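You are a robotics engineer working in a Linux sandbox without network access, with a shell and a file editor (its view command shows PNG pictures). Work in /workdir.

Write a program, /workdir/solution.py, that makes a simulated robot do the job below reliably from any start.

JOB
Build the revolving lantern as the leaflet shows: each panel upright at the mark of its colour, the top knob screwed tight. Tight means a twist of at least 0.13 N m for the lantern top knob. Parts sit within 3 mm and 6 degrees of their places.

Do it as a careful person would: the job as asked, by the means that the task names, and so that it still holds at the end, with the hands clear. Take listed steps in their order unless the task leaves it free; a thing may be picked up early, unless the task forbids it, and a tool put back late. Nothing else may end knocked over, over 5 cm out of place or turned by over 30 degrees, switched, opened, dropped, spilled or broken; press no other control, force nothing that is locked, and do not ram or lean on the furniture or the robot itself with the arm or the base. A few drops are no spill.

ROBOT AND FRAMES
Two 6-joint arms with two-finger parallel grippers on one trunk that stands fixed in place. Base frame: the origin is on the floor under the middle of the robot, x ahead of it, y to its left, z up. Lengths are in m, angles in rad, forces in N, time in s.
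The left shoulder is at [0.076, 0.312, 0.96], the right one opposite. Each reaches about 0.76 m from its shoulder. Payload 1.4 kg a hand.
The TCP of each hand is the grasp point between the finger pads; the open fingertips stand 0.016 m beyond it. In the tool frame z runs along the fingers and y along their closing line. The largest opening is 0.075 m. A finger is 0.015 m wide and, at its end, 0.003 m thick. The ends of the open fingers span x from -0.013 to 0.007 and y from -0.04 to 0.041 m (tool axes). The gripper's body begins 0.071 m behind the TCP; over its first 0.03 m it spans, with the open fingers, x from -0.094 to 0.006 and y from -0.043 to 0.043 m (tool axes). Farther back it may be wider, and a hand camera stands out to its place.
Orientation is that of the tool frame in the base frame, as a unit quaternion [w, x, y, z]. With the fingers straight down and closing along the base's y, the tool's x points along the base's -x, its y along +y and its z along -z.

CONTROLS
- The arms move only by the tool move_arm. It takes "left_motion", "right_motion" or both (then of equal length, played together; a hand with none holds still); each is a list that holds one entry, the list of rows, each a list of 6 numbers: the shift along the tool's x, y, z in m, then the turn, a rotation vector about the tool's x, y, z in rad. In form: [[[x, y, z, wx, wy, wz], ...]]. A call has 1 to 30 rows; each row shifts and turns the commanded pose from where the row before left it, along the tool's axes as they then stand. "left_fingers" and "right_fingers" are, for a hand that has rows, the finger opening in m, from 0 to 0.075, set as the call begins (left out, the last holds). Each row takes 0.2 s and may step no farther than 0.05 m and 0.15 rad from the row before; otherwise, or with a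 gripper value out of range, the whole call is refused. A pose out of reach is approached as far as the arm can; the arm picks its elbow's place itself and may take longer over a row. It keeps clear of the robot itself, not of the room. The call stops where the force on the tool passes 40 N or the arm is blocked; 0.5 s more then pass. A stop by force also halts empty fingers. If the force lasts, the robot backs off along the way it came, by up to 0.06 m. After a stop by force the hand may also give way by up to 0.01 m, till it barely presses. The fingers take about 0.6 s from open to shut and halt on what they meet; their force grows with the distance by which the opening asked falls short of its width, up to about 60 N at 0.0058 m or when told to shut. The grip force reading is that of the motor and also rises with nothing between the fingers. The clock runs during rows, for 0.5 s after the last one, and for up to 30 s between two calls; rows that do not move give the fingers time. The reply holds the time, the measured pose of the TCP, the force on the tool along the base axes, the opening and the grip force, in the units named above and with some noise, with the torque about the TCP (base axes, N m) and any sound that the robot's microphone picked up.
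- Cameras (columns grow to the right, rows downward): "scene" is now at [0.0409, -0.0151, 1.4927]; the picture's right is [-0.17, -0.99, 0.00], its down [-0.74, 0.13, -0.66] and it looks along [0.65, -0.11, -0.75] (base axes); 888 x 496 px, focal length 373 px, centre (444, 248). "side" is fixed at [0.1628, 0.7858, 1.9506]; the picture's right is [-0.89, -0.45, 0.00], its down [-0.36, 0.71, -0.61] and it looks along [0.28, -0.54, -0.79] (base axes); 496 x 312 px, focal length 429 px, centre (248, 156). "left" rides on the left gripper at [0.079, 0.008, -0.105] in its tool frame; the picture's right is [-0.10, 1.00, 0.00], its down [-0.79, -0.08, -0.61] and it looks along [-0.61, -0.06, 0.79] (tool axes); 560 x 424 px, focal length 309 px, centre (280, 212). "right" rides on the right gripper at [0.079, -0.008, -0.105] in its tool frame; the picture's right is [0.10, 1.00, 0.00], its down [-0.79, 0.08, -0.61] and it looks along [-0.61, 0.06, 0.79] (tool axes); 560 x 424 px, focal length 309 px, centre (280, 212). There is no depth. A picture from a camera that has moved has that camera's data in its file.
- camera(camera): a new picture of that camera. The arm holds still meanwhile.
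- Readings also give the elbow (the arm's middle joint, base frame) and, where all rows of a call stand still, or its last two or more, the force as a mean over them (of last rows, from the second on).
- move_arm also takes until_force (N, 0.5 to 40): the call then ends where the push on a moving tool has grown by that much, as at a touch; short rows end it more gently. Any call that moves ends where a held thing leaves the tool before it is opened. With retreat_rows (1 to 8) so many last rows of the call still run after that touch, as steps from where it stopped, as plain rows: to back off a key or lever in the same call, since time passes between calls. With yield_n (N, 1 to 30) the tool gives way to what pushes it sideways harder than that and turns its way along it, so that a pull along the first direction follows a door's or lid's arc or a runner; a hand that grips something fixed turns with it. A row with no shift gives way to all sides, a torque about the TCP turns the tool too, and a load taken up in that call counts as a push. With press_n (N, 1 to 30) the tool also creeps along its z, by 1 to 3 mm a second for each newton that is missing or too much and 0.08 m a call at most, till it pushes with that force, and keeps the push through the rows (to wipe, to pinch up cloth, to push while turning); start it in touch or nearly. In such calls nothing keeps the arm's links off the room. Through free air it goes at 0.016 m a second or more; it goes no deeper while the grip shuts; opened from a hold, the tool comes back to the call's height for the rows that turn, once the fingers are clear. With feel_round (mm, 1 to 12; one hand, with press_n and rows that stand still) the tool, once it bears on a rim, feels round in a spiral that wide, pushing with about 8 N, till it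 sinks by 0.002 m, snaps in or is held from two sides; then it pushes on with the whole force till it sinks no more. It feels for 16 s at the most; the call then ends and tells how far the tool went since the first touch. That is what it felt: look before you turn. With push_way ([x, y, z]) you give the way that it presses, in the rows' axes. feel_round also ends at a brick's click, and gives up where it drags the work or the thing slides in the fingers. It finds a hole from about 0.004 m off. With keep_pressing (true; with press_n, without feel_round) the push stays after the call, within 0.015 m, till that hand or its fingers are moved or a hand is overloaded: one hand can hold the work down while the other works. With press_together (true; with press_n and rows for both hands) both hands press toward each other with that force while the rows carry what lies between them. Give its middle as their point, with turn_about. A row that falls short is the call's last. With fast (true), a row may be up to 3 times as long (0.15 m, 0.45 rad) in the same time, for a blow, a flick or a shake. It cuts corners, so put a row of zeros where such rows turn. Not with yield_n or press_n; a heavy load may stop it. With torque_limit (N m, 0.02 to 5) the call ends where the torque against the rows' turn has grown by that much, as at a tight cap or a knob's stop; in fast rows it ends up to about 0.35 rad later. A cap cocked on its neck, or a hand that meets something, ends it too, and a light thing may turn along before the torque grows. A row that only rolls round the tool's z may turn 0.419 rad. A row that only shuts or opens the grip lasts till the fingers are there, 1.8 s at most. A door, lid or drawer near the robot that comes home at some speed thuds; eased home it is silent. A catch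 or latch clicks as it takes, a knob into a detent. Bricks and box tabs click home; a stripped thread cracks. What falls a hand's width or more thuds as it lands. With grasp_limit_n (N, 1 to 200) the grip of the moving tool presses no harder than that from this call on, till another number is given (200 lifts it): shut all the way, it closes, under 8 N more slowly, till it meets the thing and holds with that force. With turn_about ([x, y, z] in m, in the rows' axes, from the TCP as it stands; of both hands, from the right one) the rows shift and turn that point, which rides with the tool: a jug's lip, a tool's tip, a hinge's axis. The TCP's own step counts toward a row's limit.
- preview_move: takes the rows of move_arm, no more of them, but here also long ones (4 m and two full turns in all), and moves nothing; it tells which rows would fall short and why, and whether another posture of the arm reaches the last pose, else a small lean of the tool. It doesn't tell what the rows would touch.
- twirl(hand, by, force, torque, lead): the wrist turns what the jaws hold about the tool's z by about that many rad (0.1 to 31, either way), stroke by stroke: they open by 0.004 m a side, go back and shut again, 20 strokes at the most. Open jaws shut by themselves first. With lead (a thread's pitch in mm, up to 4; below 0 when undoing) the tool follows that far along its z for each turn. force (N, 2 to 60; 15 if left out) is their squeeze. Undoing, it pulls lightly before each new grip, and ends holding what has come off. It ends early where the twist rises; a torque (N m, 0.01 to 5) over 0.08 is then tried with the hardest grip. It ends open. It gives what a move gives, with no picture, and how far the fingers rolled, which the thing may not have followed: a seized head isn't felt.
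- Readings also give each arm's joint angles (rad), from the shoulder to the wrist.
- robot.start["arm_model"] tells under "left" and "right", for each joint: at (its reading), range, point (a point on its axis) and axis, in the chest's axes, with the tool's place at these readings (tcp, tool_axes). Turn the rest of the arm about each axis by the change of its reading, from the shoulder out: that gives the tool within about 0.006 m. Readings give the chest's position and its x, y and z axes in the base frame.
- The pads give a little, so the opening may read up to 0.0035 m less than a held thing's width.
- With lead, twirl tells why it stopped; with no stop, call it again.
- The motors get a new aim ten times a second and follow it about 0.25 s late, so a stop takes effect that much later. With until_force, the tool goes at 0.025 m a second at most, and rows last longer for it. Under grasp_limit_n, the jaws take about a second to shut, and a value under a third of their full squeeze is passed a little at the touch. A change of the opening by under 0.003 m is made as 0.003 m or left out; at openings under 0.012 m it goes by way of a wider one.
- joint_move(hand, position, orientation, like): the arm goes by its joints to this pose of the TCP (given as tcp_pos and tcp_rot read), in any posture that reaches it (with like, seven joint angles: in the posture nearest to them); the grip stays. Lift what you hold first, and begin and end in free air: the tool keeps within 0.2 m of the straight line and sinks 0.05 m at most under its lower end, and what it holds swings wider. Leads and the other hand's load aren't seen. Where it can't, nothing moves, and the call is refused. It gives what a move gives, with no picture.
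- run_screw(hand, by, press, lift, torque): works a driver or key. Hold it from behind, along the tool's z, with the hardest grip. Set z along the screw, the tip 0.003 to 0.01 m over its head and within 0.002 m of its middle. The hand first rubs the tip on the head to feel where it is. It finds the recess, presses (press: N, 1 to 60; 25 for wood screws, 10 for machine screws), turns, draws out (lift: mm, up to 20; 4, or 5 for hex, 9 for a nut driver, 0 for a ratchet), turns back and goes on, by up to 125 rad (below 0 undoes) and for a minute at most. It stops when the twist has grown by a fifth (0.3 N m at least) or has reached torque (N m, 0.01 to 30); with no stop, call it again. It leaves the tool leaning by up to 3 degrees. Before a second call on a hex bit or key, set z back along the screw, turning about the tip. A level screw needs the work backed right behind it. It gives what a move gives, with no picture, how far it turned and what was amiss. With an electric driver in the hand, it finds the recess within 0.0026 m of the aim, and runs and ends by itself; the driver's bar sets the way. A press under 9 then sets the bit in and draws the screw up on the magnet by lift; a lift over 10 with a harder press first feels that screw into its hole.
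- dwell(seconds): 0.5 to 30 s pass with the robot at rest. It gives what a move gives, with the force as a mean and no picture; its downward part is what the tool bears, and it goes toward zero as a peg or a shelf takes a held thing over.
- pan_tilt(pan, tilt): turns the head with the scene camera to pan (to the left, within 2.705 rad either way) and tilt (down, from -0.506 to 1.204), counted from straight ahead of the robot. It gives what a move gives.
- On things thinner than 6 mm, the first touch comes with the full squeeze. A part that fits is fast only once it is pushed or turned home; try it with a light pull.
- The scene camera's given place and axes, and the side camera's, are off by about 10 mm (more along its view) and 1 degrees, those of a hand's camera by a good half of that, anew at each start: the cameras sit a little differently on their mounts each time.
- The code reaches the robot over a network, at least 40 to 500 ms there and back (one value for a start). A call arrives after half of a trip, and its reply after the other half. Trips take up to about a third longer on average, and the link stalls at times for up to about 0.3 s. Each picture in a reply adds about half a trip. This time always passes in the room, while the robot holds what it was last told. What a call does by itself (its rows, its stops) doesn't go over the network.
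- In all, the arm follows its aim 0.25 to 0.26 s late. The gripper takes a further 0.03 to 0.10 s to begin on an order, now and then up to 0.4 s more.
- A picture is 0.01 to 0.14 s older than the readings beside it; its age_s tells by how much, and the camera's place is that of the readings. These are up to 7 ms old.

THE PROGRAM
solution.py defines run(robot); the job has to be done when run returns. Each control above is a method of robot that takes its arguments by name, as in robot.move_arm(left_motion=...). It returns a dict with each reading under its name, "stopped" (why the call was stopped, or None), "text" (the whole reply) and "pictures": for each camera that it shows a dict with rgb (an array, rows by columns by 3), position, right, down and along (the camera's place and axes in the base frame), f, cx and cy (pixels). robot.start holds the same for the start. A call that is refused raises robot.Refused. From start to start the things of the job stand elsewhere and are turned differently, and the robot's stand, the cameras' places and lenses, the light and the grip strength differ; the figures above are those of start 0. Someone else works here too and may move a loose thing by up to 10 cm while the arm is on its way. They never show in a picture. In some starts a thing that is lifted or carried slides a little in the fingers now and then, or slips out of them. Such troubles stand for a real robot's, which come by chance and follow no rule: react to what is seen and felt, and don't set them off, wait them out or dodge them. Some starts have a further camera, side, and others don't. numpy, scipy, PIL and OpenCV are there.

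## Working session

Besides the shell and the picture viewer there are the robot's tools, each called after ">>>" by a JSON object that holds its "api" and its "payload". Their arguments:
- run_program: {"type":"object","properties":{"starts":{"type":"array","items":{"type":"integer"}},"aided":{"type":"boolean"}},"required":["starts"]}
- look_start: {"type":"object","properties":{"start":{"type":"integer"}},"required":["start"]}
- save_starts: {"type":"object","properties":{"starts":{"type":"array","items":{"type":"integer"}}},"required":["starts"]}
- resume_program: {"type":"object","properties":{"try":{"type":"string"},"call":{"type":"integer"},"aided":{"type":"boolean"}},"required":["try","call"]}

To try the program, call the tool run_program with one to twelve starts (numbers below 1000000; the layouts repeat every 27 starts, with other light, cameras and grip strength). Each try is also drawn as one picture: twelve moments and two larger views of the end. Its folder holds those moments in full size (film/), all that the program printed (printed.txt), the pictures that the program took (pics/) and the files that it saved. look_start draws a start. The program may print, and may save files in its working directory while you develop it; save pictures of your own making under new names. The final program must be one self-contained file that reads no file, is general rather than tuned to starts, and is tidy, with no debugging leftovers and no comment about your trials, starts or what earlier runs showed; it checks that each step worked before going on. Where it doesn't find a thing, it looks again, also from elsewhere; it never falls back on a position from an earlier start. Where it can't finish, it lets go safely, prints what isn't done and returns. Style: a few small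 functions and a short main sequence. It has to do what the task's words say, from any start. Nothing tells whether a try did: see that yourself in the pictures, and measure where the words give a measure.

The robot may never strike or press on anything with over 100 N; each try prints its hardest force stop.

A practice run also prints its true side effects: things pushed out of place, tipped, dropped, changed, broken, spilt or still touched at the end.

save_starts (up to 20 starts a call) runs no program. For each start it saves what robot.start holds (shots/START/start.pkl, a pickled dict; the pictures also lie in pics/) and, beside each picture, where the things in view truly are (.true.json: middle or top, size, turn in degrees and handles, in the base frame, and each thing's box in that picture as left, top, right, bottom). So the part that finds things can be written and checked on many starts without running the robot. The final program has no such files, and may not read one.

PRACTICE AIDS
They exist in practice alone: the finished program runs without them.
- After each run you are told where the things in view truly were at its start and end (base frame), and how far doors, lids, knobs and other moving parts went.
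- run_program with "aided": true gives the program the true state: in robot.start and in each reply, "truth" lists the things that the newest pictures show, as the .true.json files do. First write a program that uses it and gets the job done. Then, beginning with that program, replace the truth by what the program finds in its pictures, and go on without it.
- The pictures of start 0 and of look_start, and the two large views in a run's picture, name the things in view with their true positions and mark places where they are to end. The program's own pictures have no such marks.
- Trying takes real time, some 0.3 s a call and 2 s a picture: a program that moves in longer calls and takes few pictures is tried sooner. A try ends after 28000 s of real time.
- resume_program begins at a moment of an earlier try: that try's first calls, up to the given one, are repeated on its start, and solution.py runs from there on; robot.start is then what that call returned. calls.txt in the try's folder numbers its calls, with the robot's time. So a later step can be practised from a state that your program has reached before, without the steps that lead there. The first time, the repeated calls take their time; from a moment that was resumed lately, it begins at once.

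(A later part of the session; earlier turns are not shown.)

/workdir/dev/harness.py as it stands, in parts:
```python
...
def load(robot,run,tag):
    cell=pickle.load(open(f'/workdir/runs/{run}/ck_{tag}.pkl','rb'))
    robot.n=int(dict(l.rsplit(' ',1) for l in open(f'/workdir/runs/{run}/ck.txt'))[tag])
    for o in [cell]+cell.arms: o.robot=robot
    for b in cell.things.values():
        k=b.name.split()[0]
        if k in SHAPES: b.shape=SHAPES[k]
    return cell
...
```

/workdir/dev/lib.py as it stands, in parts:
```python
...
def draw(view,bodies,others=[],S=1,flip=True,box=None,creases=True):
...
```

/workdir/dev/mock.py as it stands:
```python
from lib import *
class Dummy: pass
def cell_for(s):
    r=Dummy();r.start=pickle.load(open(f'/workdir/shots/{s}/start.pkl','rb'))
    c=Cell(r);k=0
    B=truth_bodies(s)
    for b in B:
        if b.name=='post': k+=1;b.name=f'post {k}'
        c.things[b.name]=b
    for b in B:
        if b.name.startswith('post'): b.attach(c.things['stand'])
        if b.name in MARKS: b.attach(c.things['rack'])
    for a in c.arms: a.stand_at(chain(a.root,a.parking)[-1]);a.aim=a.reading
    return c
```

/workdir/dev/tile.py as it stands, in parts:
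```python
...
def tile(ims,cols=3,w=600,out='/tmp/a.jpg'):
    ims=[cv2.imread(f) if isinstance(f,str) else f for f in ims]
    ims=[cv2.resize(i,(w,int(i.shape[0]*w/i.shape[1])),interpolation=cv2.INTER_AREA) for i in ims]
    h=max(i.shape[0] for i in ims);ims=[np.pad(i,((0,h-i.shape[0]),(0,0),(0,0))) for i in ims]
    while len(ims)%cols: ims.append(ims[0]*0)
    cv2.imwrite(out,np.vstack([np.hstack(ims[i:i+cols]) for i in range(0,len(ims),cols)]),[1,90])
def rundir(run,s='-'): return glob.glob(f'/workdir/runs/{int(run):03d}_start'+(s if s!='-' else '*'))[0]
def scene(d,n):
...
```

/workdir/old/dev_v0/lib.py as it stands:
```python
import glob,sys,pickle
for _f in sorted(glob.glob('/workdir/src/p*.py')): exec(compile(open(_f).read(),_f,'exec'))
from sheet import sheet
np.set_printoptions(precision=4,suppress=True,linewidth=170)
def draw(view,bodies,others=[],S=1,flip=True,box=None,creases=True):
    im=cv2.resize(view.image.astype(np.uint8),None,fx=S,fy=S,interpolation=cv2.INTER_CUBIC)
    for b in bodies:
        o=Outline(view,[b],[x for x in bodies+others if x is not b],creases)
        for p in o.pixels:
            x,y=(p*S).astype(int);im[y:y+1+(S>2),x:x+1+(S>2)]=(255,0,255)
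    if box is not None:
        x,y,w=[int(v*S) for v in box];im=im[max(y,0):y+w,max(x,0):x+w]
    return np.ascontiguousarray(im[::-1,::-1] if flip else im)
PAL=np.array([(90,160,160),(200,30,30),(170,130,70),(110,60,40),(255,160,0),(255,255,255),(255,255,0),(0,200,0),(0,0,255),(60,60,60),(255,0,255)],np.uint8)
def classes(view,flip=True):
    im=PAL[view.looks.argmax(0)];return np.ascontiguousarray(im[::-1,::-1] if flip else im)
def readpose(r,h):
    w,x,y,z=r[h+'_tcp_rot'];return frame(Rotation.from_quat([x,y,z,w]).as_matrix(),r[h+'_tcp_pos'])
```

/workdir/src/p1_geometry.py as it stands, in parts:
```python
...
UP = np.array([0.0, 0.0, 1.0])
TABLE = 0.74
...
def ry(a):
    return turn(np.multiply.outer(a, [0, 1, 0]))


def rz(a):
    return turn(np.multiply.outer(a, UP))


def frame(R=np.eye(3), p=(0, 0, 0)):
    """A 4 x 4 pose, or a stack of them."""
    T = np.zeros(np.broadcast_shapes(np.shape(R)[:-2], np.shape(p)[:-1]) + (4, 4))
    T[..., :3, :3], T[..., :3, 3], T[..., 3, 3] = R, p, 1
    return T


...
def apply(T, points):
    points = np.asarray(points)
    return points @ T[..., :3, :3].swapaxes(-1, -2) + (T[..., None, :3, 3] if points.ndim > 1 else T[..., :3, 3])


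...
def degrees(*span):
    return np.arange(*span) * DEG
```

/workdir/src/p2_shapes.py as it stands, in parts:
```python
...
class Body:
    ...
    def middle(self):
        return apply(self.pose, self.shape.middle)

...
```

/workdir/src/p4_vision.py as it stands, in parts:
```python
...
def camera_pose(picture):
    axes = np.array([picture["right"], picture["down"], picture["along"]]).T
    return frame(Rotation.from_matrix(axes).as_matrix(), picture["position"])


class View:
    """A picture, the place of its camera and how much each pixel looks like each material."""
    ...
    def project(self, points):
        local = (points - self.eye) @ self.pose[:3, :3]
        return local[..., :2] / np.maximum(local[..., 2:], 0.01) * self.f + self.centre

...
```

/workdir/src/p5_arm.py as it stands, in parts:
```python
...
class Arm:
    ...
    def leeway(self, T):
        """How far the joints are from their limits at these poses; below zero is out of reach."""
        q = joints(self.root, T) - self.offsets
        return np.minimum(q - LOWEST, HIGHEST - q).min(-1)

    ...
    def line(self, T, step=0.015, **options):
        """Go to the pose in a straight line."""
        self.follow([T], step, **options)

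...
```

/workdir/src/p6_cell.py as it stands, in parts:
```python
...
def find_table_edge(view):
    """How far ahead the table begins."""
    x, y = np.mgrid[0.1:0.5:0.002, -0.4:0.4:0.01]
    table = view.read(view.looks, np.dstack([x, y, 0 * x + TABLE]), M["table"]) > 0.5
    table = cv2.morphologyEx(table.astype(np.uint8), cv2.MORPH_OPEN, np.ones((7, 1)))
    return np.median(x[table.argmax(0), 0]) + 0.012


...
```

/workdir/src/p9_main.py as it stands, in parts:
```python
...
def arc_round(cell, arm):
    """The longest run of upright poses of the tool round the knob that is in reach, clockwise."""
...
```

```bash
cd /workdir; grep -v "^ \[\|^  down" runs/030_start43/log.txt | cut -c1-190 | grep -v "^  sight\|^  poke" | head -75; cat runs/030_start43/views.txt | tr '\n' ';' | cut -c1-1500
```

```text
== raise_arms  ok: call 3, view 0, 8 s, cpu 5
calibration 6.1 [array([-0.5, -0.5,  0.5, -1.8,  1.1,  2.8]), array([-1.1,  0.3, -0.2,  0.5,  1.5, -0.5])] [0.5346 0.0502 0.74  ] -74.70816596172638
head [-6.8 -7.5  5.2 -0.3  0.4  0.4]
 inspect stand True 0.94 [-0.1 -1.  -4.   0.6 -0.1 -0.9]
 inspect rack True 0.89 [ 3.4 -2.2 -4.1 -0.7 -1.5  0.1]
 inspect roof True 0.94 [ 2.6  0.4  2.   0.4 -0.7 -0.1]
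 inspect drum True 0.91 [ 0.6  0.6  0.1 -0.2 -0.   2.3]
 inspect light True 0.92 [ 1.7  1.1 -2.2 -0.  -0.2 -0.1]
 inspect knob True 0.76 [ -0.1   4.   21.9 150.2   0.1   0.2]
head [12.4 -1.9  4.7 -0.1 -0.8  0.3]
== survey  ok: call 48, view 18, 157 s, cpu 38
regrasp knob right 53 53 lean 90 [ 0.44 -0.46] True
 reach knob right tilt 53 change [ 0.4 -0.5 -0.7  0.8  0.   0.3] 0.76
 inspect knob True 0.81 [ 1.6  3.8 -2.7 -0.3  0.1  0.4]
regrasp knob right 35 35 lean 20 [ 0.42 -0.5 ] False
 reach knob right tilt 35 change [-1.7 -0.8  1.  -1.   0.  -1.5] 0.33
 inspect knob True 0.64 [ -1.6  -0.   -0.6 -10.8  17.9 -60.6]
shift [-70.8 -89.    0.    0.    0.  -20.3] 0.01
 reach base left tilt 30 change [-0.9  1.1 -1.3  0.2 -0.5  0.3] 0.96
 inspect base True 0.91 [ 0.1 -5.7 -0.   0.8 -0.5  0.7]
 reach light left tilt 15 change [ 0.8 -1.5  1.2 -0.1 -0.4  0.8] 0.94
Trying again: the left arm finds no free way.
  TRUE base [0.41, 0.104, 0.829] -93.0 1 [ -2. 181.]
  TRUE light [ -1. -25.] -35.0 1 [17. 48.]
== try_step light ok: call 139, view 35, 378 s, cpu 77
 reach drum left tilt 55 change [-2.3  0.5  0.7  2.9 -0.1  2.5] 0.73
  TRUE base [0.41, 0.104, 0.829] -93.0 1 [ -2. 181.]
  TRUE drum [ 0. -1.] 200.0 1 [ 61. 130.]
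== try_step drum ok: call 195, view 54, 485 s, cpu 90
 reach post 1 left tilt 20 change [ 0.1  3.   3.6  0.8  0.  -0.2] 0.94
  TRUE base [0.41, 0.104, 0.829] -93.0 1 [ -2. 181.]
== try_step post 1 ok: call 229, view 63, 552 s, cpu 99
 reach post 2 left tilt 15 change [ 1.3 -0.7 -0.4  0.5 -0.3  2.7] 0.93
  TRUE base [0.41, 0.104, 0.829] -93.0 1 [ -2. 180.]
== try_step post 2 ok: call 266, view 72, 630 s, cpu 111
 reach post 3 left tilt 10 change [-0.5 -1.   1.9 -0.4 -0.1 -0.6] 0.78
  TRUE base [0.41, 0.104, 0.829] -93.0 1 [ -2. 180.]
== try_step post 3 ok: call 301, view 81, 705 s, cpu 123
 reach post 4 left tilt 10 change [ 0.8 -1.7 -0.9  0.1 -0.4  3.8] 0.96
  TRUE base [0.41, 0.104, 0.829] -93.0 1 [ -2. 181.]
  TRUE post [ 56. -56.] 1.0 1 [  8. 157.]
  TRUE post [-55. -56.] 270.0 1 [  8. 157.]
  TRUE post [-56.  56.] 1.0 1 [ 10. 158.]
  TRUE post [56. 56.] 0.0 1 [ 10. 158.]
== try_step post 4 ok: call 332, view 90, 776 s, cpu 138
 reach green right tilt 55 change [-0.1 -2.   4.4  1.8 -1.3 -1.7] 0.74
  TRUE base [0.41, 0.104, 0.829] -93.0 1 [ -2. 181.]
  TRUE green [-1. 56.] 180.0 1 [ 24. 143.]
== try_step green ok: call 390, view 103, 894 s, cpu 155
 reach yellow right tilt 40 change [ 1.8  0.1  1.1 -0.5  0.1 -0.4] 0.88
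  TRUE base [0.41, 0.104, 0.829] -93.0 1 [ -2. 181.]
  TRUE yellow [55.  1.] 90.0 1 [ 22. 143.]
== try_step yellow ok: call 445, view 116, 995 s, cpu 165
 reach blue right tilt 45 change [ 0.3 -0.5  0.5 -0.1  0.1  0. ] 0.88
  wiggled 17 [-3.8  0.2 35.8 -0.4  1.  -0.5]
Trying again: a post leans.
 reach tip left tilt 15 change [-2.5  2.7 -1.5 -0.3 -0.  -0. ] 0.65
regrasp blue right 7 45 lean 90 [ 0.5  -0.48] False
 inspect blue False 0.06 [-0.  0.  0.  0. -0.  0.]
 inspect blue False 0.09 [-0.  0.  0.  0. -0.  0.]
 inspect blue False 0.27 [  -0.2 -118.8   77.   -84.6    1.    -1.2]
 inspect blue False 0.07 [ 0.  0.  0. -0. -0.  0.]
 inspect blue False 0.22 [ 0.  0.  0. -0. -0.  0.]
 inspect blue False 0.33 [ 0.  0.  0. -0. -0.  0.]
 inspect blue False 0.04 [-0. -0.  0.  0.  0.  0.]
 inspect blue False 0.14 [-0. -0.  0.  0.  0.  0.]
 inspect blue False 0.25 [-0. -0.  0.  0.  0.  0.]
Trying again: the blue is nowhere to be seen.
 inspect blue False 0.03 [-0. -0.  0.  0.  0.  0.]
 inspect blue False 0.1 [-0. -0.  0.  0.  0.  0.]
 inspect blue False 0.22 [-0. -0.  0.  0.  0.  0.]
 inspect blue False 0.05 [ 0.  0. -0.  0.  0.  0.]
 inspect blue False 0.09 [ 0.  0. -0.  0.  0.  0.]
 inspect blue False 0.17 [ 0.  0. -0.  0.  0.  0.]
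Trying again: the blue is nowhere to be seen.
0 survey call 4;1 calibrate call 6;2 calibrate call 8;3 calibrate call 10;4 calibrate call 12;5 calibrate call 14;6 calibrate call 18;7 calibrate call 20;8 calibrate call 22;9 calibrate call 25;10 calibrate call 28;11 survey call 31;12 inspect stand call 33;13 inspect rack call 36;14 inspect roof call 39;15 inspect drum call 41;16 inspect light call 43;17 inspect knob call 46;18 look over call 49;19 reach knob call 51;20 inspect knob call 66;21 reach knob call 68;22 inspect knob call 82;23 reach base call 85;24 inspect base call 101;25 reach light call 103;26 watch call 112;27 look over call 117;28 watch call 120;29 sight light call 124;30 sight light call 124;31 sight light call 128;32 sight light call 128;33 sight light call 139;34 sight light call 139;35 look over call 143;36 reach drum call 145;37 watch call 155;38 sight drum call 158;39 sight drum call 158;40 sight drum call 162;41 sight drum call 162;42 sight drum call 166;43 sight drum call 166;44 sight drum call 170;45 sight drum call 170;46 sight drum call 173;47 sight drum call 173;48 sight drum call 176;49 sight drum call 176;50 sight drum call 186;51 sight drum call 186;52 sight drum call 195;53 sight drum call 195;54 look over call 198;55 reach post 1 call 200;56 watch call 209;57 sight post 1 call 212;58 sight post 1 call 212;59 sight post 1 call 216;60 sight post 1 call 216;61 sight post 1 call 229;62 sight post 1 call 229;63 look over call 233;64 reach post 2 call 235;65 watch call 244;66 sight post 2 call 247
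```

```bash
cd /workdir/dev; python3 - <<'E'
from tile import *
d=rundir(30,'43')
ims=[]
for n in (0,17,24,27):
    k,v,c=scene(d,n)
    im=draw(v,list(c.things.values()),[],S=2,flip=v.size[0]<600)[...,::-1].copy()
    if v.size[0]>600:
        e=find_table_edge(v);print(n,e)
        p=v.project(np.array([[e-0.012,y,TABLE] for y in (-.5,.5)]))*2
        cv2.line(im,tuple(p[0].astype(int)),tuple(p[1].astype(int)),(0,255,255),1)
        im=im[300:,300:1500]
    ims.append(im)
tile([ims[0],ims[3],ims[2]],2,900)
E
```

```text
0 0.358
27 0.364
```

View /tmp/a.jpg

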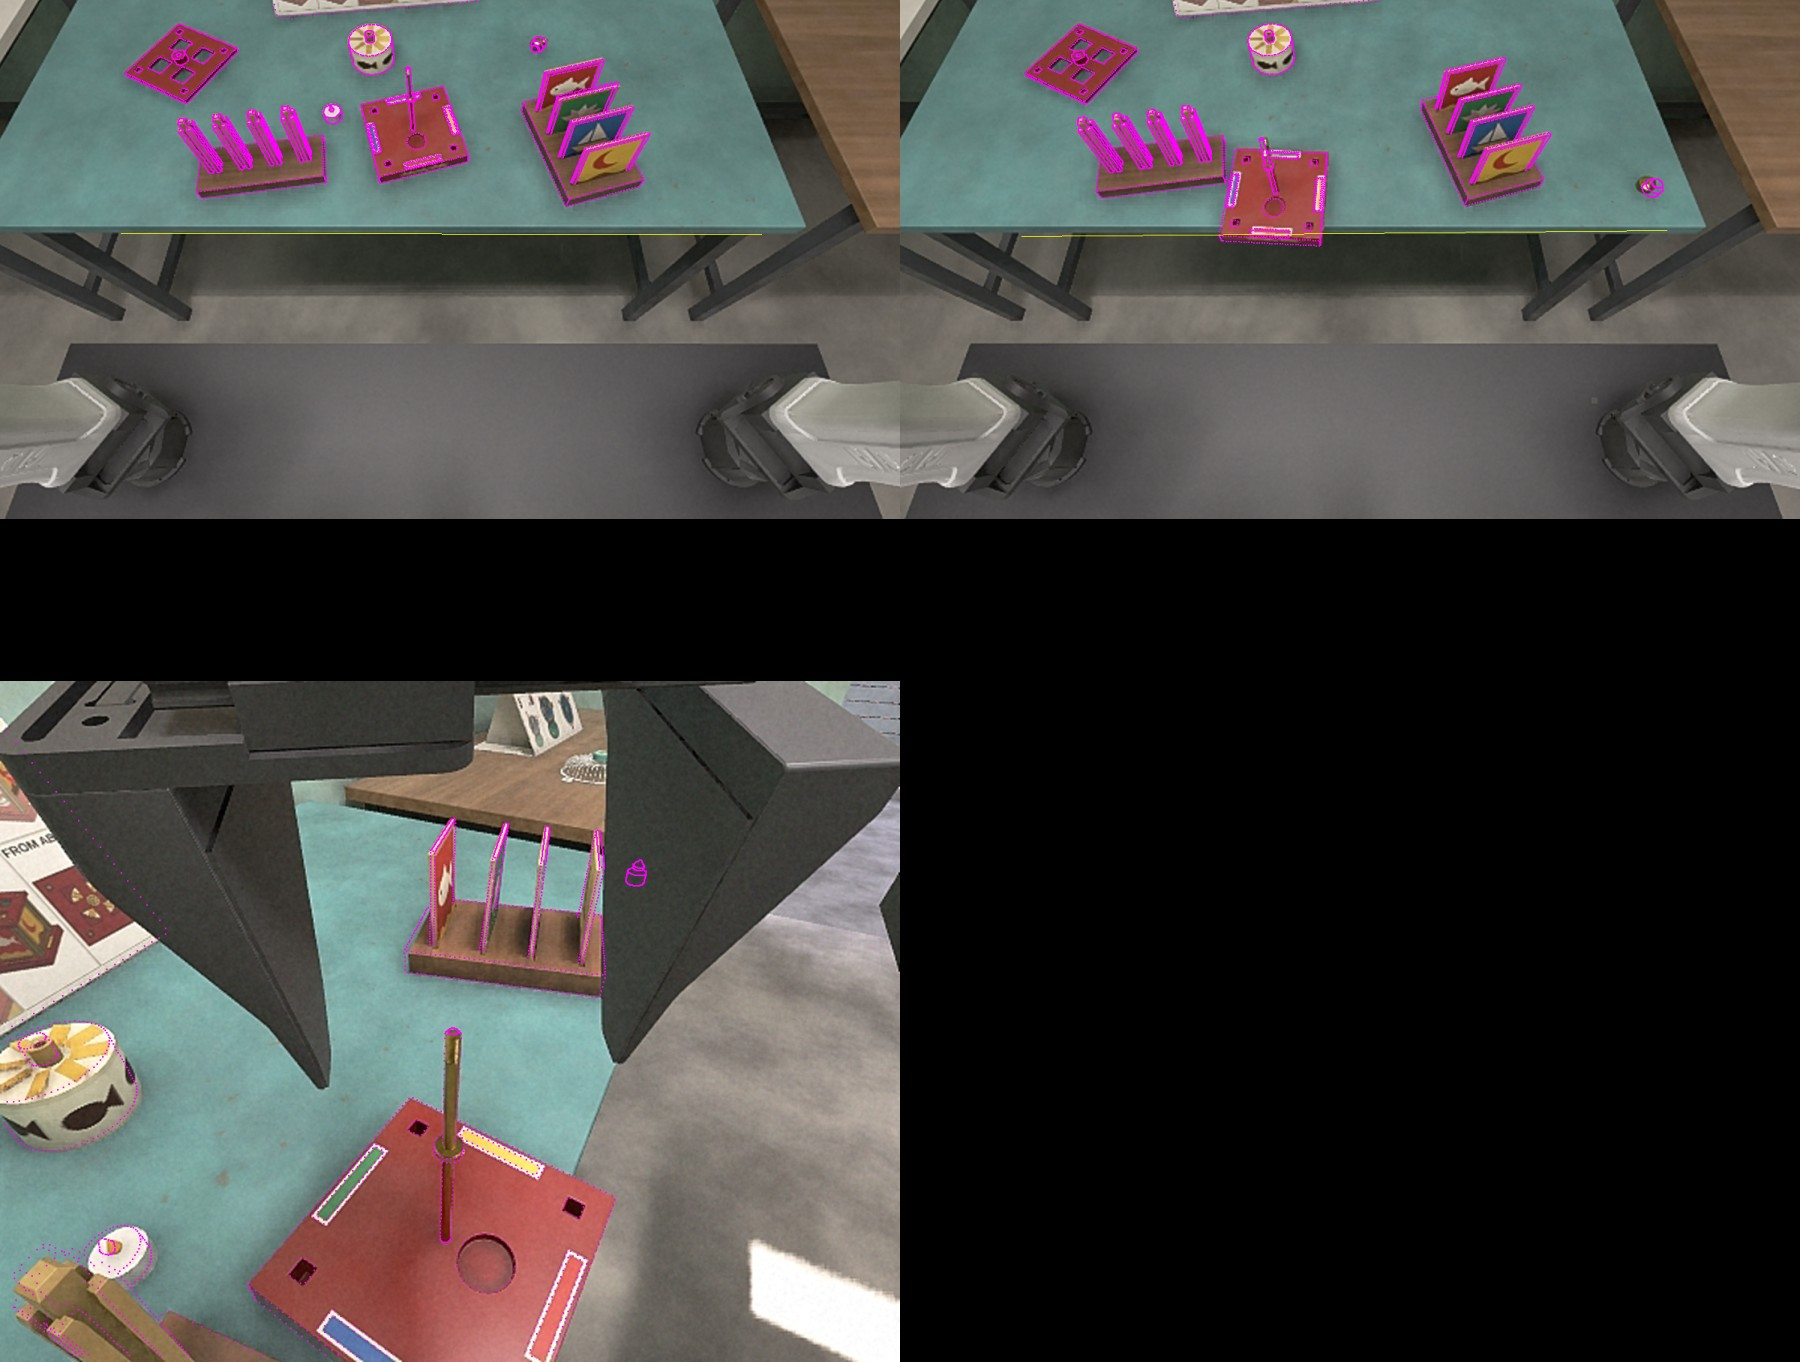

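```bash
cd /workdir; grep -A12 "reach blue" runs/030_start43/log.txt | cut -c1-190 | head -24; grep -h "wiggled\|^  down" runs/030_start*/log.txt runs/029_start*/printed.txt runs/028_start*/printed.txt | awk '{$1=$1};1' | tr '\n' ';' | cut -c1-5000; cd dev; python3 - <<'E'
from mock import *
for s in range(27):
    st=pickle.load(open(f'/workdir/shots/{s}/start.pkl','rb'));p=st['pictures']['scene'];v=View(p,camera_pose(p));c=cell_for(s)
    print(s,round(find_table_edge(v),3),{n:tuple(c.things[n].middle[:2].round(2)) for n in ('base','stand','rack')})
E
```

```text
 reach blue right tilt 45 change [ 0.3 -0.5  0.5 -0.1  0.1  0. ] 0.88
  sight 0.87 0.89 slid [-1.7  0.1  0.1  0.1 -0.2  0.1] base [0.4 1.6 2. ] miss [  2.5   1.1 154.7  -0.1  -0.4  -0.1] []
  sight 0.86 0.88 slid [ 0.4 -0.   0.1  0.  -0.1  0. ] base [-0.5  0.9  0.9] miss [  2.3   0.2 141.4   0.2  -0.    0. ] []
  sight 0.86 0.88 slid [ 0. -0.  0.  0. -0.  0.] base [1.4 1.  0.1] miss [  1.8  -0.8 140.7   0.4  -0.    0.2] []
  poke 134 [ -0.3   0.1 139.7] 6 [ -0.7   0.9 128.4   0.    0.2   0.1]
  sight 0.85 0.87 slid [ 0.1  0.   0.1 -0.  -0.  -0. ] base [-0.7 -0.5 -0. ] miss [ -0.6   1.3 126.7   0.2   0.2   0.2] []
  poke 120 [ -0.1   0.1 123.5] 3.5 [  0.7   1.6 112.5   0.4  -0.3  -0.1]
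  sight 0.85 0.9 slid [ 0.3 -0.  -0.5 -0.  -0.1 -0. ] base [-0.8 -0.2 -0.6] miss [ 0.3 -0.  92.5 -0.  -0.1 -0.2] []
  wiggled 17 [-3.8  0.2 35.8 -0.4  1.  -0.5]
  sight 0.7 0.93 slid [-0.7  0.  -0.5  0.   0.4 -0. ] base [ 1.1 -0.2 -0.9] miss [-3.8 -1.  36.5 -0.3  0.8 -0.5] [3.7]
Trying again: a post leans.
 [base 0.77/401 2] [stand 0.95/64 3] [rack 0.87/119 6] [roof 0.97/116 1] [knob 0.90/14 9]
 reach tip left tilt 15 change [-2.5  2.7 -1.5 -0.3 -0.  -0. ] 0.65
--
 reach blue right tilt 25 change [ 0.  0.  0. -0. -0. -0.] 0.38
 inspect blue False 0.11 [-0. -0.  0.  0. -0. -0.]
 inspect blue False 0.12 [-0. -0.  0.  0. -0. -0.]
 inspect blue False 0.36 [  0.2 -71.1  -4.1   0.5  -0.2  -0. ]
 inspect blue False 0.09 [ 0.  0.  0. -0. -0.  0.]
 inspect blue False 0.16 [ 0.  0.  0. -0. -0.  0.]
 inspect blue False 0.39 [ 0.2 -4.6 24.6 -0.4 -0.1  1. ]
Trying again: the blue is nowhere to be seen.
 [base 0.78/399 3] [stand 0.94/64 3] [rack 0.86/119 6] [blue 0.05/84 9] [roof 0.97/116 1] [knob 0.90/14 9]
 inspect blue False 0.15 [ 0.  0.  0. -0. -0.  0.]
down [ 0.7 -0.9 0.1 -0.1 -0. 0.3];down [ 0.8 0.5 -0.5 -0.3 -0.5 -0.1];down [-0.4 0.4 -1.1 0.1 -0.1 -0.1];down [-0.6 0.7 1. 0.1 0.2 -0. ];down [-0.3 1.2 -1.5 0.1 0.2 0.1];down [-0.6 -0.2 -1.3 -0.1 0.1 -0. ];wiggled 85 [ 0.4 1.5 87.6 0.4 -0.3 0. ];wiggled 80 [-0.1 0.4 76.4 -0.1 -0.2 0. ];wiggled 68 [ 0.6 0.1 66.6 -0. -0.2 -0.1];wiggled -3 [ 1.3 -1.6 2.4 -0.3 -0.5 -0. ];down [ 1.3 -1.6 2.4 -0.3 -0.5 -0. ];down [-0.4 0.1 2.6 -0.2 -0.1 -0.3];wiggled -3 [-0. -1. -1.1 0.1 -0.2 -0.2];down [-0. -1. -1.1 0.1 -0.2 -0.2];wiggled -3 [-1.2 0.4 -0.2 0.5 -0.2 -0. ];down [-1.2 0.4 -0.2 0.5 -0.2 -0. ];down [-0.6 -0.2 1.5 0.1 0.1 0. ];down [ 0.3 -0.2 2.3 0.1 -0. -0. ];down [-0.1 0.5 0.4 0.1 0.2 0.1];down [ 0.5 -0.1 0.9 0.3 -0.2 -0.2];down [ 0.2 1. -1.3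 0.1 0.2 -0. ];down [-0.8 0.4 -1.9 0.2 -0.1 -0.2];down [-0.5 -0.2 -2.4 -0.1 0.3 -0.1];down [ 1. -0.2 0.1 -0.2 -0.1 0.2];down [-0.1 0.3 0.8 -0.2 -0. -0.2];down [ 0.5 -0.6 0.8 0. -0.3 -0.2];down [ 0.2 -0.8 1.9 0.5 -0.5 0. ];down [ 1.8 1.3 0.2 -0.2 -0.3 -0.2];down [ 0.6 0.1 2.6 -0.2 -0. -0.1];down [ 2.8 -0.9 -0.9 -0.2 -0.7 0.4];down [-0.1 0.2 2.2 -0.2 0.1 0.1];down [-0.1 -0.3 -0.4 -0.3 0.3 0.1];down [-0.1 0.6 1.4 0.2 0. -0.1];down [-0.7 0.3 1. 0.2 0.2 0. ];down [ 0.1 1.2 0.6 0.1 -0. -0. ];down [-0.7 -0.4 2.2 -0.3 0.4 0.1];wiggled 17 [-3.8 0.2 35.8 -0.4 1. -0.5];down [-0.3 0.3 0.2 0. -0.3 -0.1];down [ 0.2 0.5 1.2 0.2 -0.2 -0. ];down [-0. -0.1 1.4 -0.2 0.1 -0.1];down [ 0.5 -0.3 -0.4 -0.2 -0.3 -0. ];down [ 0.2 -0.1 0.1 -0.2 -0. 0.1];down [ 0.5 0.3 0.9 -0.1 0.1 -0.1];down [ 0.4 0.4 -0.3 -0.2 0.1 -0. ];down [-0.5 0.3 0.7 -0. 0.2 -0.1];down [ 1.3 -0.9 0.2 0.1 -0.1 -0.1];down [ 0.4 -0.5 2.2 0.3 -0. -0. ];down [ 0.5 0.1 0.3 -0.2 -0.2 -0. ];down [-0.8 0. 1. 0.6 -0.3 0. ];down [ 0. 0.7 1.7 0.1 -0.2 0. ];wiggled -3 [ 1.4 0.6 3.6 -0. -0.7 -0.5];down [ 1.4 0.6 3.6 -0. -0.7 -0.5];down [-0.1 0.2 -0.4 0. 0.1 0. ];down [-0.2 -0.2 -2.1 -0.1 0.2 -0. ];down [-0.5 1.2 -0.6 0.3 0.1 -0.1];down [-0.5 0.2 -0.8 -0. 0. 0.2];down [-0.4 -1.4 1.1 -0.1 -0.1 0.1];down [ 0.1 -0.3 0.5 -0.1 0.4 -0.2];down [ 1.2 -0.2 0.4 -0.1 -0.2 0.1];down [-0. -1.3 1.1 0.1 -0.3 -0.3];down [ 0.6 -0.4 -0.2 -0.3 0.1 0.1];down [ 0.1 -0.7 -1.2 0.1 0. 0.1];down [ 0.8 0.2 -0.2 -0. -0.1 0.2];down [-0.6 0.4 -1.1 0.1 0.1 0.1];down [-0.2 -1.5 -0.2 -0.4 0.2 0. ];down [ 0.1 0.7 0. -0. -0. 0.2];down [ 1.4 0.5 1.2 -0.2 -0.2 0.1];wiggled -3 [ 4.4 -0.8 5.9 -0. -0.3 -0.5];wiggled -3 [ 4.9 -1.4 6. -0. -0.5 -0.4];wiggled -2 [ 4.7 -1.7 5.8 -0.1 -0.5 -0.5];down [ 0.5 0.2 2.6 0.2 0.2 -0.2];down [ 0.6 0.5 -1.1 0.1 -0.2 0.2];down [ 0.4 0.4 -0.3 0.1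 -0. 0.1];down [-0.5 0.6 -1. 0. -0. 0.1];down [-0.7 -0.4 -0.3 -0.2 -0. -0.1];down [-0. 0.6 -1.2 0.1 0.2 -0.1];down [ 0. 1.4 0.4 -0.2 0.2 -0.3];down [-0.6 -0.2 -0.1 -0.1 -0.1 -0. ];down [ 0.1 0.4 -0.4 0.1 -0. -0. ];down [ 0.4 0.2 0.3 -0.3 -0.2 0.1];down [ 0.1 -0.6 1.9 -0.2 0.1 -0.1];down [ 0.4 0.9 1.6 0. 0. -0. ];down [ 0. -0.1 1.7 0. -0.1 0.2];down [-0. 0.5 -0.8 0.1 0.2 0. ];down [ 0.1 0.1 -1.8 -0. -0. 0. ];down [-0.7 -0.1 -1.1 -0. 0.1 0.2];down [-0.1 0.1 -0.6 0.2 -0.1 -0.3];down [-0.2 -1.6 -0.6 -0.5 -0.1 0.1];down [-0.3 -0.9 0.1 0.1 0.1 -0. ];down [-0.2 -1.3 0.8 -0.4 0.1 0.1];wiggled -3 [ 3.4 -1. 6.7 -0.4 -0.5 0.4];
0 0.306 {'base': (np.float64(0.48), np.float64(0.06)), 'stand': (np.float64(0.46), np.float64(0.32)), 'rack': (np.float64(0.48), np.float64(-0.33))}
1 0.258 {'base': (np.float64(0.47), np.float64(-0.01)), 'stand': (np.float64(0.36), np.float64(0.3)), 'rack': (np.float64(0.44), np.float64(-0.25))}
2 0.302 {'base': (np.float64(0.46), np.float64(0.08)), 'stand': (np.float64(0.4), np.float64(0.42)), 'rack': (np.float64(0.49), np.float64(-0.25))}
3 0.306 {'base': (np.float64(0.56), np.float64(0.11)), 'stand': (np.float64(0.37), np.float64(0.33)), 'rack': (np.float64(0.45), np.float64(-0.28))}
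4 0.218 {'base': (np.float64(0.53), np.float64(0.13)), 'stand': (np.float64(0.32), np.float64(0.32)), 'rack': (np.float64(0.39), np.float64(-0.25))}
5 0.374 {'base': (np.float64(0.49), np.float64(0.01)), 'stand': (np.float64(0.45), np.float64(0.28)), 'rack': (np.float64(0.51), np.float64(-0.36))}
6 0.326 {'base': (np.float64(0.45), np.float64(0.0)), 'stand': (np.float64(0.48), np.float64(0.26)), 'rack': (np.float64(0.46), np.float64(-0.28))}
7 0.278 {'base': (np.float64(0.47), np.float64(0.05)), 'stand': (np.float64(0.4), np.float64(0.31)), 'rack': (np.float64(0.4), np.float64(-0.34))}
8 0.262 {'base': (np.float64(0.47), np.float64(0.06)), 'stand': (np.float64(0.42), np.float64(0.44)), 'rack': (np.float64(0.44), np.float64(-0.26))}
9 0.306 {'base': (np.float64(0.5), np.float64(-0.11)), 'stand': (np.float64(0.46), np.float64(0.18)), 'rack': (np.float64(0.46), np.float64(-0.38))}
10 0.248 {'base': (np.float64(0.54), np.float64(-0.01)), 'stand': (np.float64(0.41), np.float64(0.28)), 'rack': (np.float64(0.46), np.float64(-0.36))}
11 0.294 {'base': (np.float64(0.55), np.float64(0.02)), 'stand': (np.float64(0.46), np.float64(0.26)), 'rack': (np.float64(0.49), np.float64(-0.4))}
12 0.262 {'base': (np.float64(0.4), np.float64(-0.12)), 'stand': (np.float64(0.38), np.float64(0.34)), 'rack': (np.float64(0.41), np.float64(-0.33))}
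13 0.304 {'base': (np.float64(0.5), np.float64(-0.03)), 'stand': (np.float64(0.48), np.float64(0.35)), 'rack': (np.float64(0.45), np.float64(-0.26))}
14 0.222 {'base': (np.float64(0.48), np.float64(-0.01)), 'stand': (np.float64(0.33), np.float64(0.27)), 'rack': (np.float64(0.4), np.float64(-0.38))}
15 0.308 {'base': (np.float64(0.5), np.float64(0.04)), 'stand': (np.float64(0.41), np.float64(0.26)), 'rack': (np.float64(0.49), np.float64(-0.25))}
16 0.374 {'base': (np.float64(0.53), np.float64(0.05)), 'stand': (np.float64(0.46), np.float64(0.3)), 'rack': (np.float64(0.51), np.float64(-0.23))}
17 0.316 {'base': (np.float64(0.5), np.float64(-0.05)), 'stand': (np.float64(0.46), np.float64(0.2)), 'rack': (np.float64(0.54), np.float64(-0.38))}
18 0.27 {'base': (np.float64(0.57), np.float64(0.14)), 'stand': (np.float64(0.36), np.float64(0.31)), 'rack': (np.float64(0.52), np.float64(-0.29))}
19 0.202 {'base': (np.float64(0.52), np.float64(0.17)), 'stand': (np.float64(0.36), np.float64(0.42)), 'rack': (np.float64(0.41), np.float64(-0.21))}
20 0.258 {'base': (np.float64(0.46), np.float64(-0.08)), 'stand': (np.float64(0.37), np.float64(0.28)), 'rack': (np.float64(0.44), np.float64(-0.37))}
21 0.372 {'base': (np.float64(0.5), np.float64(-0.05)), 'stand': (np.float64(0.47), np.float64(0.23)), 'rack': (np.float64(0.5), np.float64(-0.34))}
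22 0.364 {'base': (np.float64(0.55), np.float64(0.08)), 'stand': (np.float64(0.48), np.float64(0.33)), 'rack': (np.float64(0.51), np.float64(-0.24))}
23 0.252 {'base': (np.float64(0.5), np.float64(-0.04)), 'stand': (np.float64(0.39), np.float64(0.28)), 'rack': (np.float64(0.38), np.float64(-0.33))}
24 0.228 {'base': (np.float64(0.52), np.float64(0.21)), 'stand': (np.float64(0.33), np.float64(0.48)), 'rack': (np.float64(0.46), np.float64(-0.15))}
25 0.316 {'base': (np.float64(0.48), np.float64(0.0)), 'stand': (np.float64(0.4), np.float64(0.3)), 'rack': (np.float64(0.48), np.float64(-0.32))}
26 0.298 {'base': (np.float64(0.54), np.float64(-0.0)), 'stand': (np.float64(0.48), np.float64(0.28)), 'rack': (np.float64(0.47), np.float64(-0.24))}
```

```bash
cd /workdir/dev; python3 - <<'E'
from mock import *
c=cell_for(16);b=c.things['base'];arm=c.arms[0]
for r in np.arange(.36,.50,.01):
    b.pose=frame(p=arm.root*[1,1,0]+[r*np.cos(-.5),r*np.sin(-.5),TABLE])
    out=[]
    for z in (.189,.184):
      for lw in (.07,.03):
        poses = frame(rz(degrees(0, 360, 7.5)) @ ry(np.pi), apply(b.pose, z * UP))
        out.append(int((arm.leeway(poses)>lw).sum()*7.5))
    try: n=len(arc_round(c,arm))
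    except Trouble: n=0
    print(round(r,2),n*7.5,out)
E
```

```text
0.36 232.5 [240, 247, 240, 247]
0.37 232.5 [240, 247, 240, 247]
0.38 232.5 [240, 247, 240, 247]
0.39 232.5 [240, 247, 240, 247]
0.4 232.5 [240, 247, 240, 247]
0.41 232.5 [240, 247, 240, 247]
0.42 232.5 [240, 247, 240, 247]
0.43 90.0 [172, 247, 202, 247]
0.44 67.5 [127, 165, 150, 180]
0.45 52.5 [97, 120, 112, 135]
0.46 37.5 [75, 90, 82, 105]
0.47 22.5 [45, 67, 60, 75]
0.48 15.0 [22, 37, 30, 52]
0.49 0.0 [0, 15, 7, 22]
0.5 0.0 [0, 0, 0, 0]
```

```bash
cd /workdir; cut -c1-170 runs/030_start39/log.txt; cat runs/030_start39/views.txt | tail -32 | tr '\n' ';'; cat dev/ed.py; cat dev/build.py
```

```text
== raise_arms  ok: call 3, view 0, 8 s, cpu 5
calibration 5.4 [array([ 1.1,  0.8,  0.2,  2.2,  2.6, -2. ]), array([ 0.3,  0.4, -0.4, -0.6,  0.2, -0.2])] [ 0.405  -0.1185  0.74  ] 92.24375033157861
head [ 3.4 -8.3  6.8  1.4 -0.2 -0.3]
 inspect stand True 0.89 [ 0.4 10.7 -6.   1.5 -1.1  0.4]
 inspect rack True 0.91 [ 7.2  6.3 -2.8  1.2 -0.8 -0.4]
 inspect roof True 0.99 [ 6.9  8.5 -4.9  0.4 -1.3  0. ]
 inspect drum True 0.92 [ 0.8 -1.8 -3.   0.2 -0.2  1.8]
 inspect light True 0.86 [-1.4  2.4 -6.5  0.  -0.2  2. ]
 inspect knob True 0.86 [-2.  -0.1 -2.7 -4.8  0.1  0. ]
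head [17.5  3.4 -3.5  0.1 -1.4 -0.4]
== survey  ok: call 49, view 18, 155 s, cpu 36
 [base 0.89/269 1] [stand 0.83/231 2] [rack 0.76/311 1] [roof 0.98/128 0] [drum 0.89/45 6] [light 0.81/17 2] [knob 0.80/13 6]
regrasp knob right 45 45 lean 90 [ 0.46 -0.51] True
 reach knob right tilt 45 change [ 0.2 -1.4  0.3 -0.2  0.  -0.1] 0.86
Trying again: the knob was not between the fingers.
 inspect knob True 0.86 [-2.2 -3.5 -2.1  1.3  0.4 -0. ]
 [base 0.89/269 1] [stand 0.83/231 2] [rack 0.76/311 1] [roof 0.98/128 0] [drum 0.89/45 6] [light 0.83/17 2] [knob 0.74/13 6]
regrasp knob right 40 40 lean 90 [ 0.45 -0.52] True
 reach knob right tilt 40 change [ 1.8 -1.4 -1.6  0.3  0.1  1. ] 0.76
Trying again: the knob was not between the fingers.
 inspect knob True 0.84 [ 1.4 -0.1 -2.1  1.4 -0.7  0.1]
 [base 0.89/269 1] [stand 0.84/230 2] [rack 0.76/311 1] [roof 0.98/128 0] [drum 0.90/45 6] [light 0.83/17 2] [knob 0.79/13 7]
regrasp knob right 40 40 lean 90 [ 0.45 -0.52] True
 reach knob right tilt 40 change [-0.5  0.5  1.  -0.9  0.1 -0.5] 0.8
Trying again: the knob was not between the fingers.
 inspect knob True 0.84 [-0.8 -0.5 -5.2 -0.1 -0.5 -0.1]
 [base 0.89/269 2] [stand 0.83/231 2] [rack 0.76/311 1] [roof 0.98/128 0] [drum 0.90/45 6] [light 0.81/17 2] [knob 0.38/13 1]
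regrasp knob right 50 50 lean 90 [ 0.47 -0.5 ] True
 reach knob right tilt 50 change [ -0.7  -3.1   7.  -20.7   0.2 -17.4] 0.72
 inspect knob True 0.8 [  0.9  -6.7   6.4 -26.2   0.2  -0.3]
Trying again: the knob is not where it was.
 [base 0.88/269 1] [stand 0.83/231 2] [rack 0.75/311 1] [roof 0.98/128 0] [drum 0.89/45 6] [light 0.79/17 2] [knob 0.38/13 1]
regrasp knob right 50 51 lean 90 [ 0.47 -0.5 ] True
 reach knob right tilt 50 change [ -0.3  -0.3   6.2 -19.1   0.2 -16.1] 0.68
 inspect knob True 0.87 [  2.3  -6.1   6.5 -25.5  -0.4  -0.4]
Trying again: the knob is not where it was.
 [base 0.89/269 2] [stand 0.84/231 2] [rack 0.77/311 1] [roof 0.98/128 0] [drum 0.89/45 6] [light 0.83/17 2] [knob 0.74/13 9]
regrasp knob right 50 50 lean 90 [ 0.47 -0.5 ] True
 reach knob right tilt 50 change [ -0.8  -1.7   7.8 -20.3   0.2 -17.2] 0.69
 inspect knob True 0.86 [  3.4  -6.7   6.5 -26.4  -0.2  -0.3]
Trying again: the knob is not where it was.
 [base 0.89/269 1] [stand 0.83/231 2] [rack 0.76/311 1] [roof 0.98/128 0] [drum 0.89/45 6] [light 0.80/17 2] [knob 0.36/13 0]
regrasp knob right 50 50 lean 90 [ 0.47 -0.5 ] True
 reach knob right tilt 50 change [ -1.2  -2.6   6.4 -18.5   0.4 -15.6] 0.67
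 inspect knob True 0.88 [  1.1  -5.1   6.7 -24.6  -0.4  -0.3]
Trying again: the knob is not where it was.
 [base 0.89/269 2] [stand 0.84/230 2] [rack 0.76/311 1] [roof 0.98/128 0] [drum 0.88/45 6] [light 0.84/17 2] [knob 0.38/13 0]
regrasp knob right 50 50 lean 90 [ 0.47 -0.5 ] True
 reach knob right tilt 50 change [  0.9  -3.    5.5 -17.8   0.5 -15. ] 0.65
 inspect knob True 0.81 [  1.5  -4.6   2.4 -22.9  -0.4  -0.3]
Trying again: the knob is not where it was.
  TRUE base [0.403, -0.124, 0.83] 91.0 0 [  0. 180.]
== try_step light FAILED: call 118, view 42, 325 s, cpu 57
== stand_clear  ok: call 119, view 42, 331 s, cpu 57
Not done: fitting light, fitting drum, fitting post 1, fitting post 2, fitting post 3, fitting post 4, fitting green, fitting yellow, fitting blue, fitting red, fitting r
10 calibrate call 27;11 survey call 30;12 inspect stand call 32;13 inspect rack call 35;14 inspect roof call 38;15 inspect drum call 41;16 inspect light call 44;17 inspect knob call 47;18 look over call 50;19 reach knob call 52;20 inspect knob call 61;21 look over call 63;22 reach knob call 65;23 inspect knob call 75;24 look over call 77;25 reach knob call 79;26 inspect knob call 88;27 look over call 90;28 reach knob call 92;29 inspect knob call 94;30 look over call 96;31 reach knob call 98;32 inspect knob call 100;33 look over call 102;34 reach knob call 104;35 inspect knob call 106;36 look over call 108;37 reach knob call 110;38 inspect knob call 112;39 look over call 114;40 reach knob call 116;41 inspect knob call 118;def sub(p,*pairs):
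    s=open(p).read()
    for a,b in pairs:
        assert a in s,(p,a)
        s=s.replace(a,b)
    open(p,'w').write(s)
def between(p,a,b,new):
    s=open(p).read();i=s.index(a);j=s.index(b,i) if b else len(s)
    open(p,'w').write(s[:i]+new+s[j:])
P={int(f[5]):f for f in sorted(__import__("glob").glob("src/p*.py"))}
"""python3 dev/build.py [dev]: write solution.py from src/; with dev, a frozen copy that prints and saves what it sees"""
import glob,sys,re
dev=len(sys.argv)>1
head='''"""Build the revolving lantern.

The program finds the kit by fitting models of its parts to the pictures, and calibrates the arms by the lantern's base.
One hand then fits part after part in the leaflet's order while the other hand's camera watches, and at last the knob
is screwed down till it is seen to be home and felt to be tight.
"""
'''
parts=[''.join(l for l in open(f) if dev or not l.rstrip().endswith('# dev')).strip('\n') for f in sorted(glob.glob('/workdir/src/p*.py'))]
s=head+'\n\n\n'.join(parts)+'\n'
if dev: s+=open('/workdir/dev/tail.py').read()
compile(s,'solution.py','exec');open('/workdir/solution.py','w').write(s);print(len(s.split('\n')),'lines, longest',max(map(len,s.split('\n'))))
```

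```bash
cd /workdir/dev; python3 tile.py 30 39 19,25,28,29,31,32 knob,130,15
```

```text
(no output)
```

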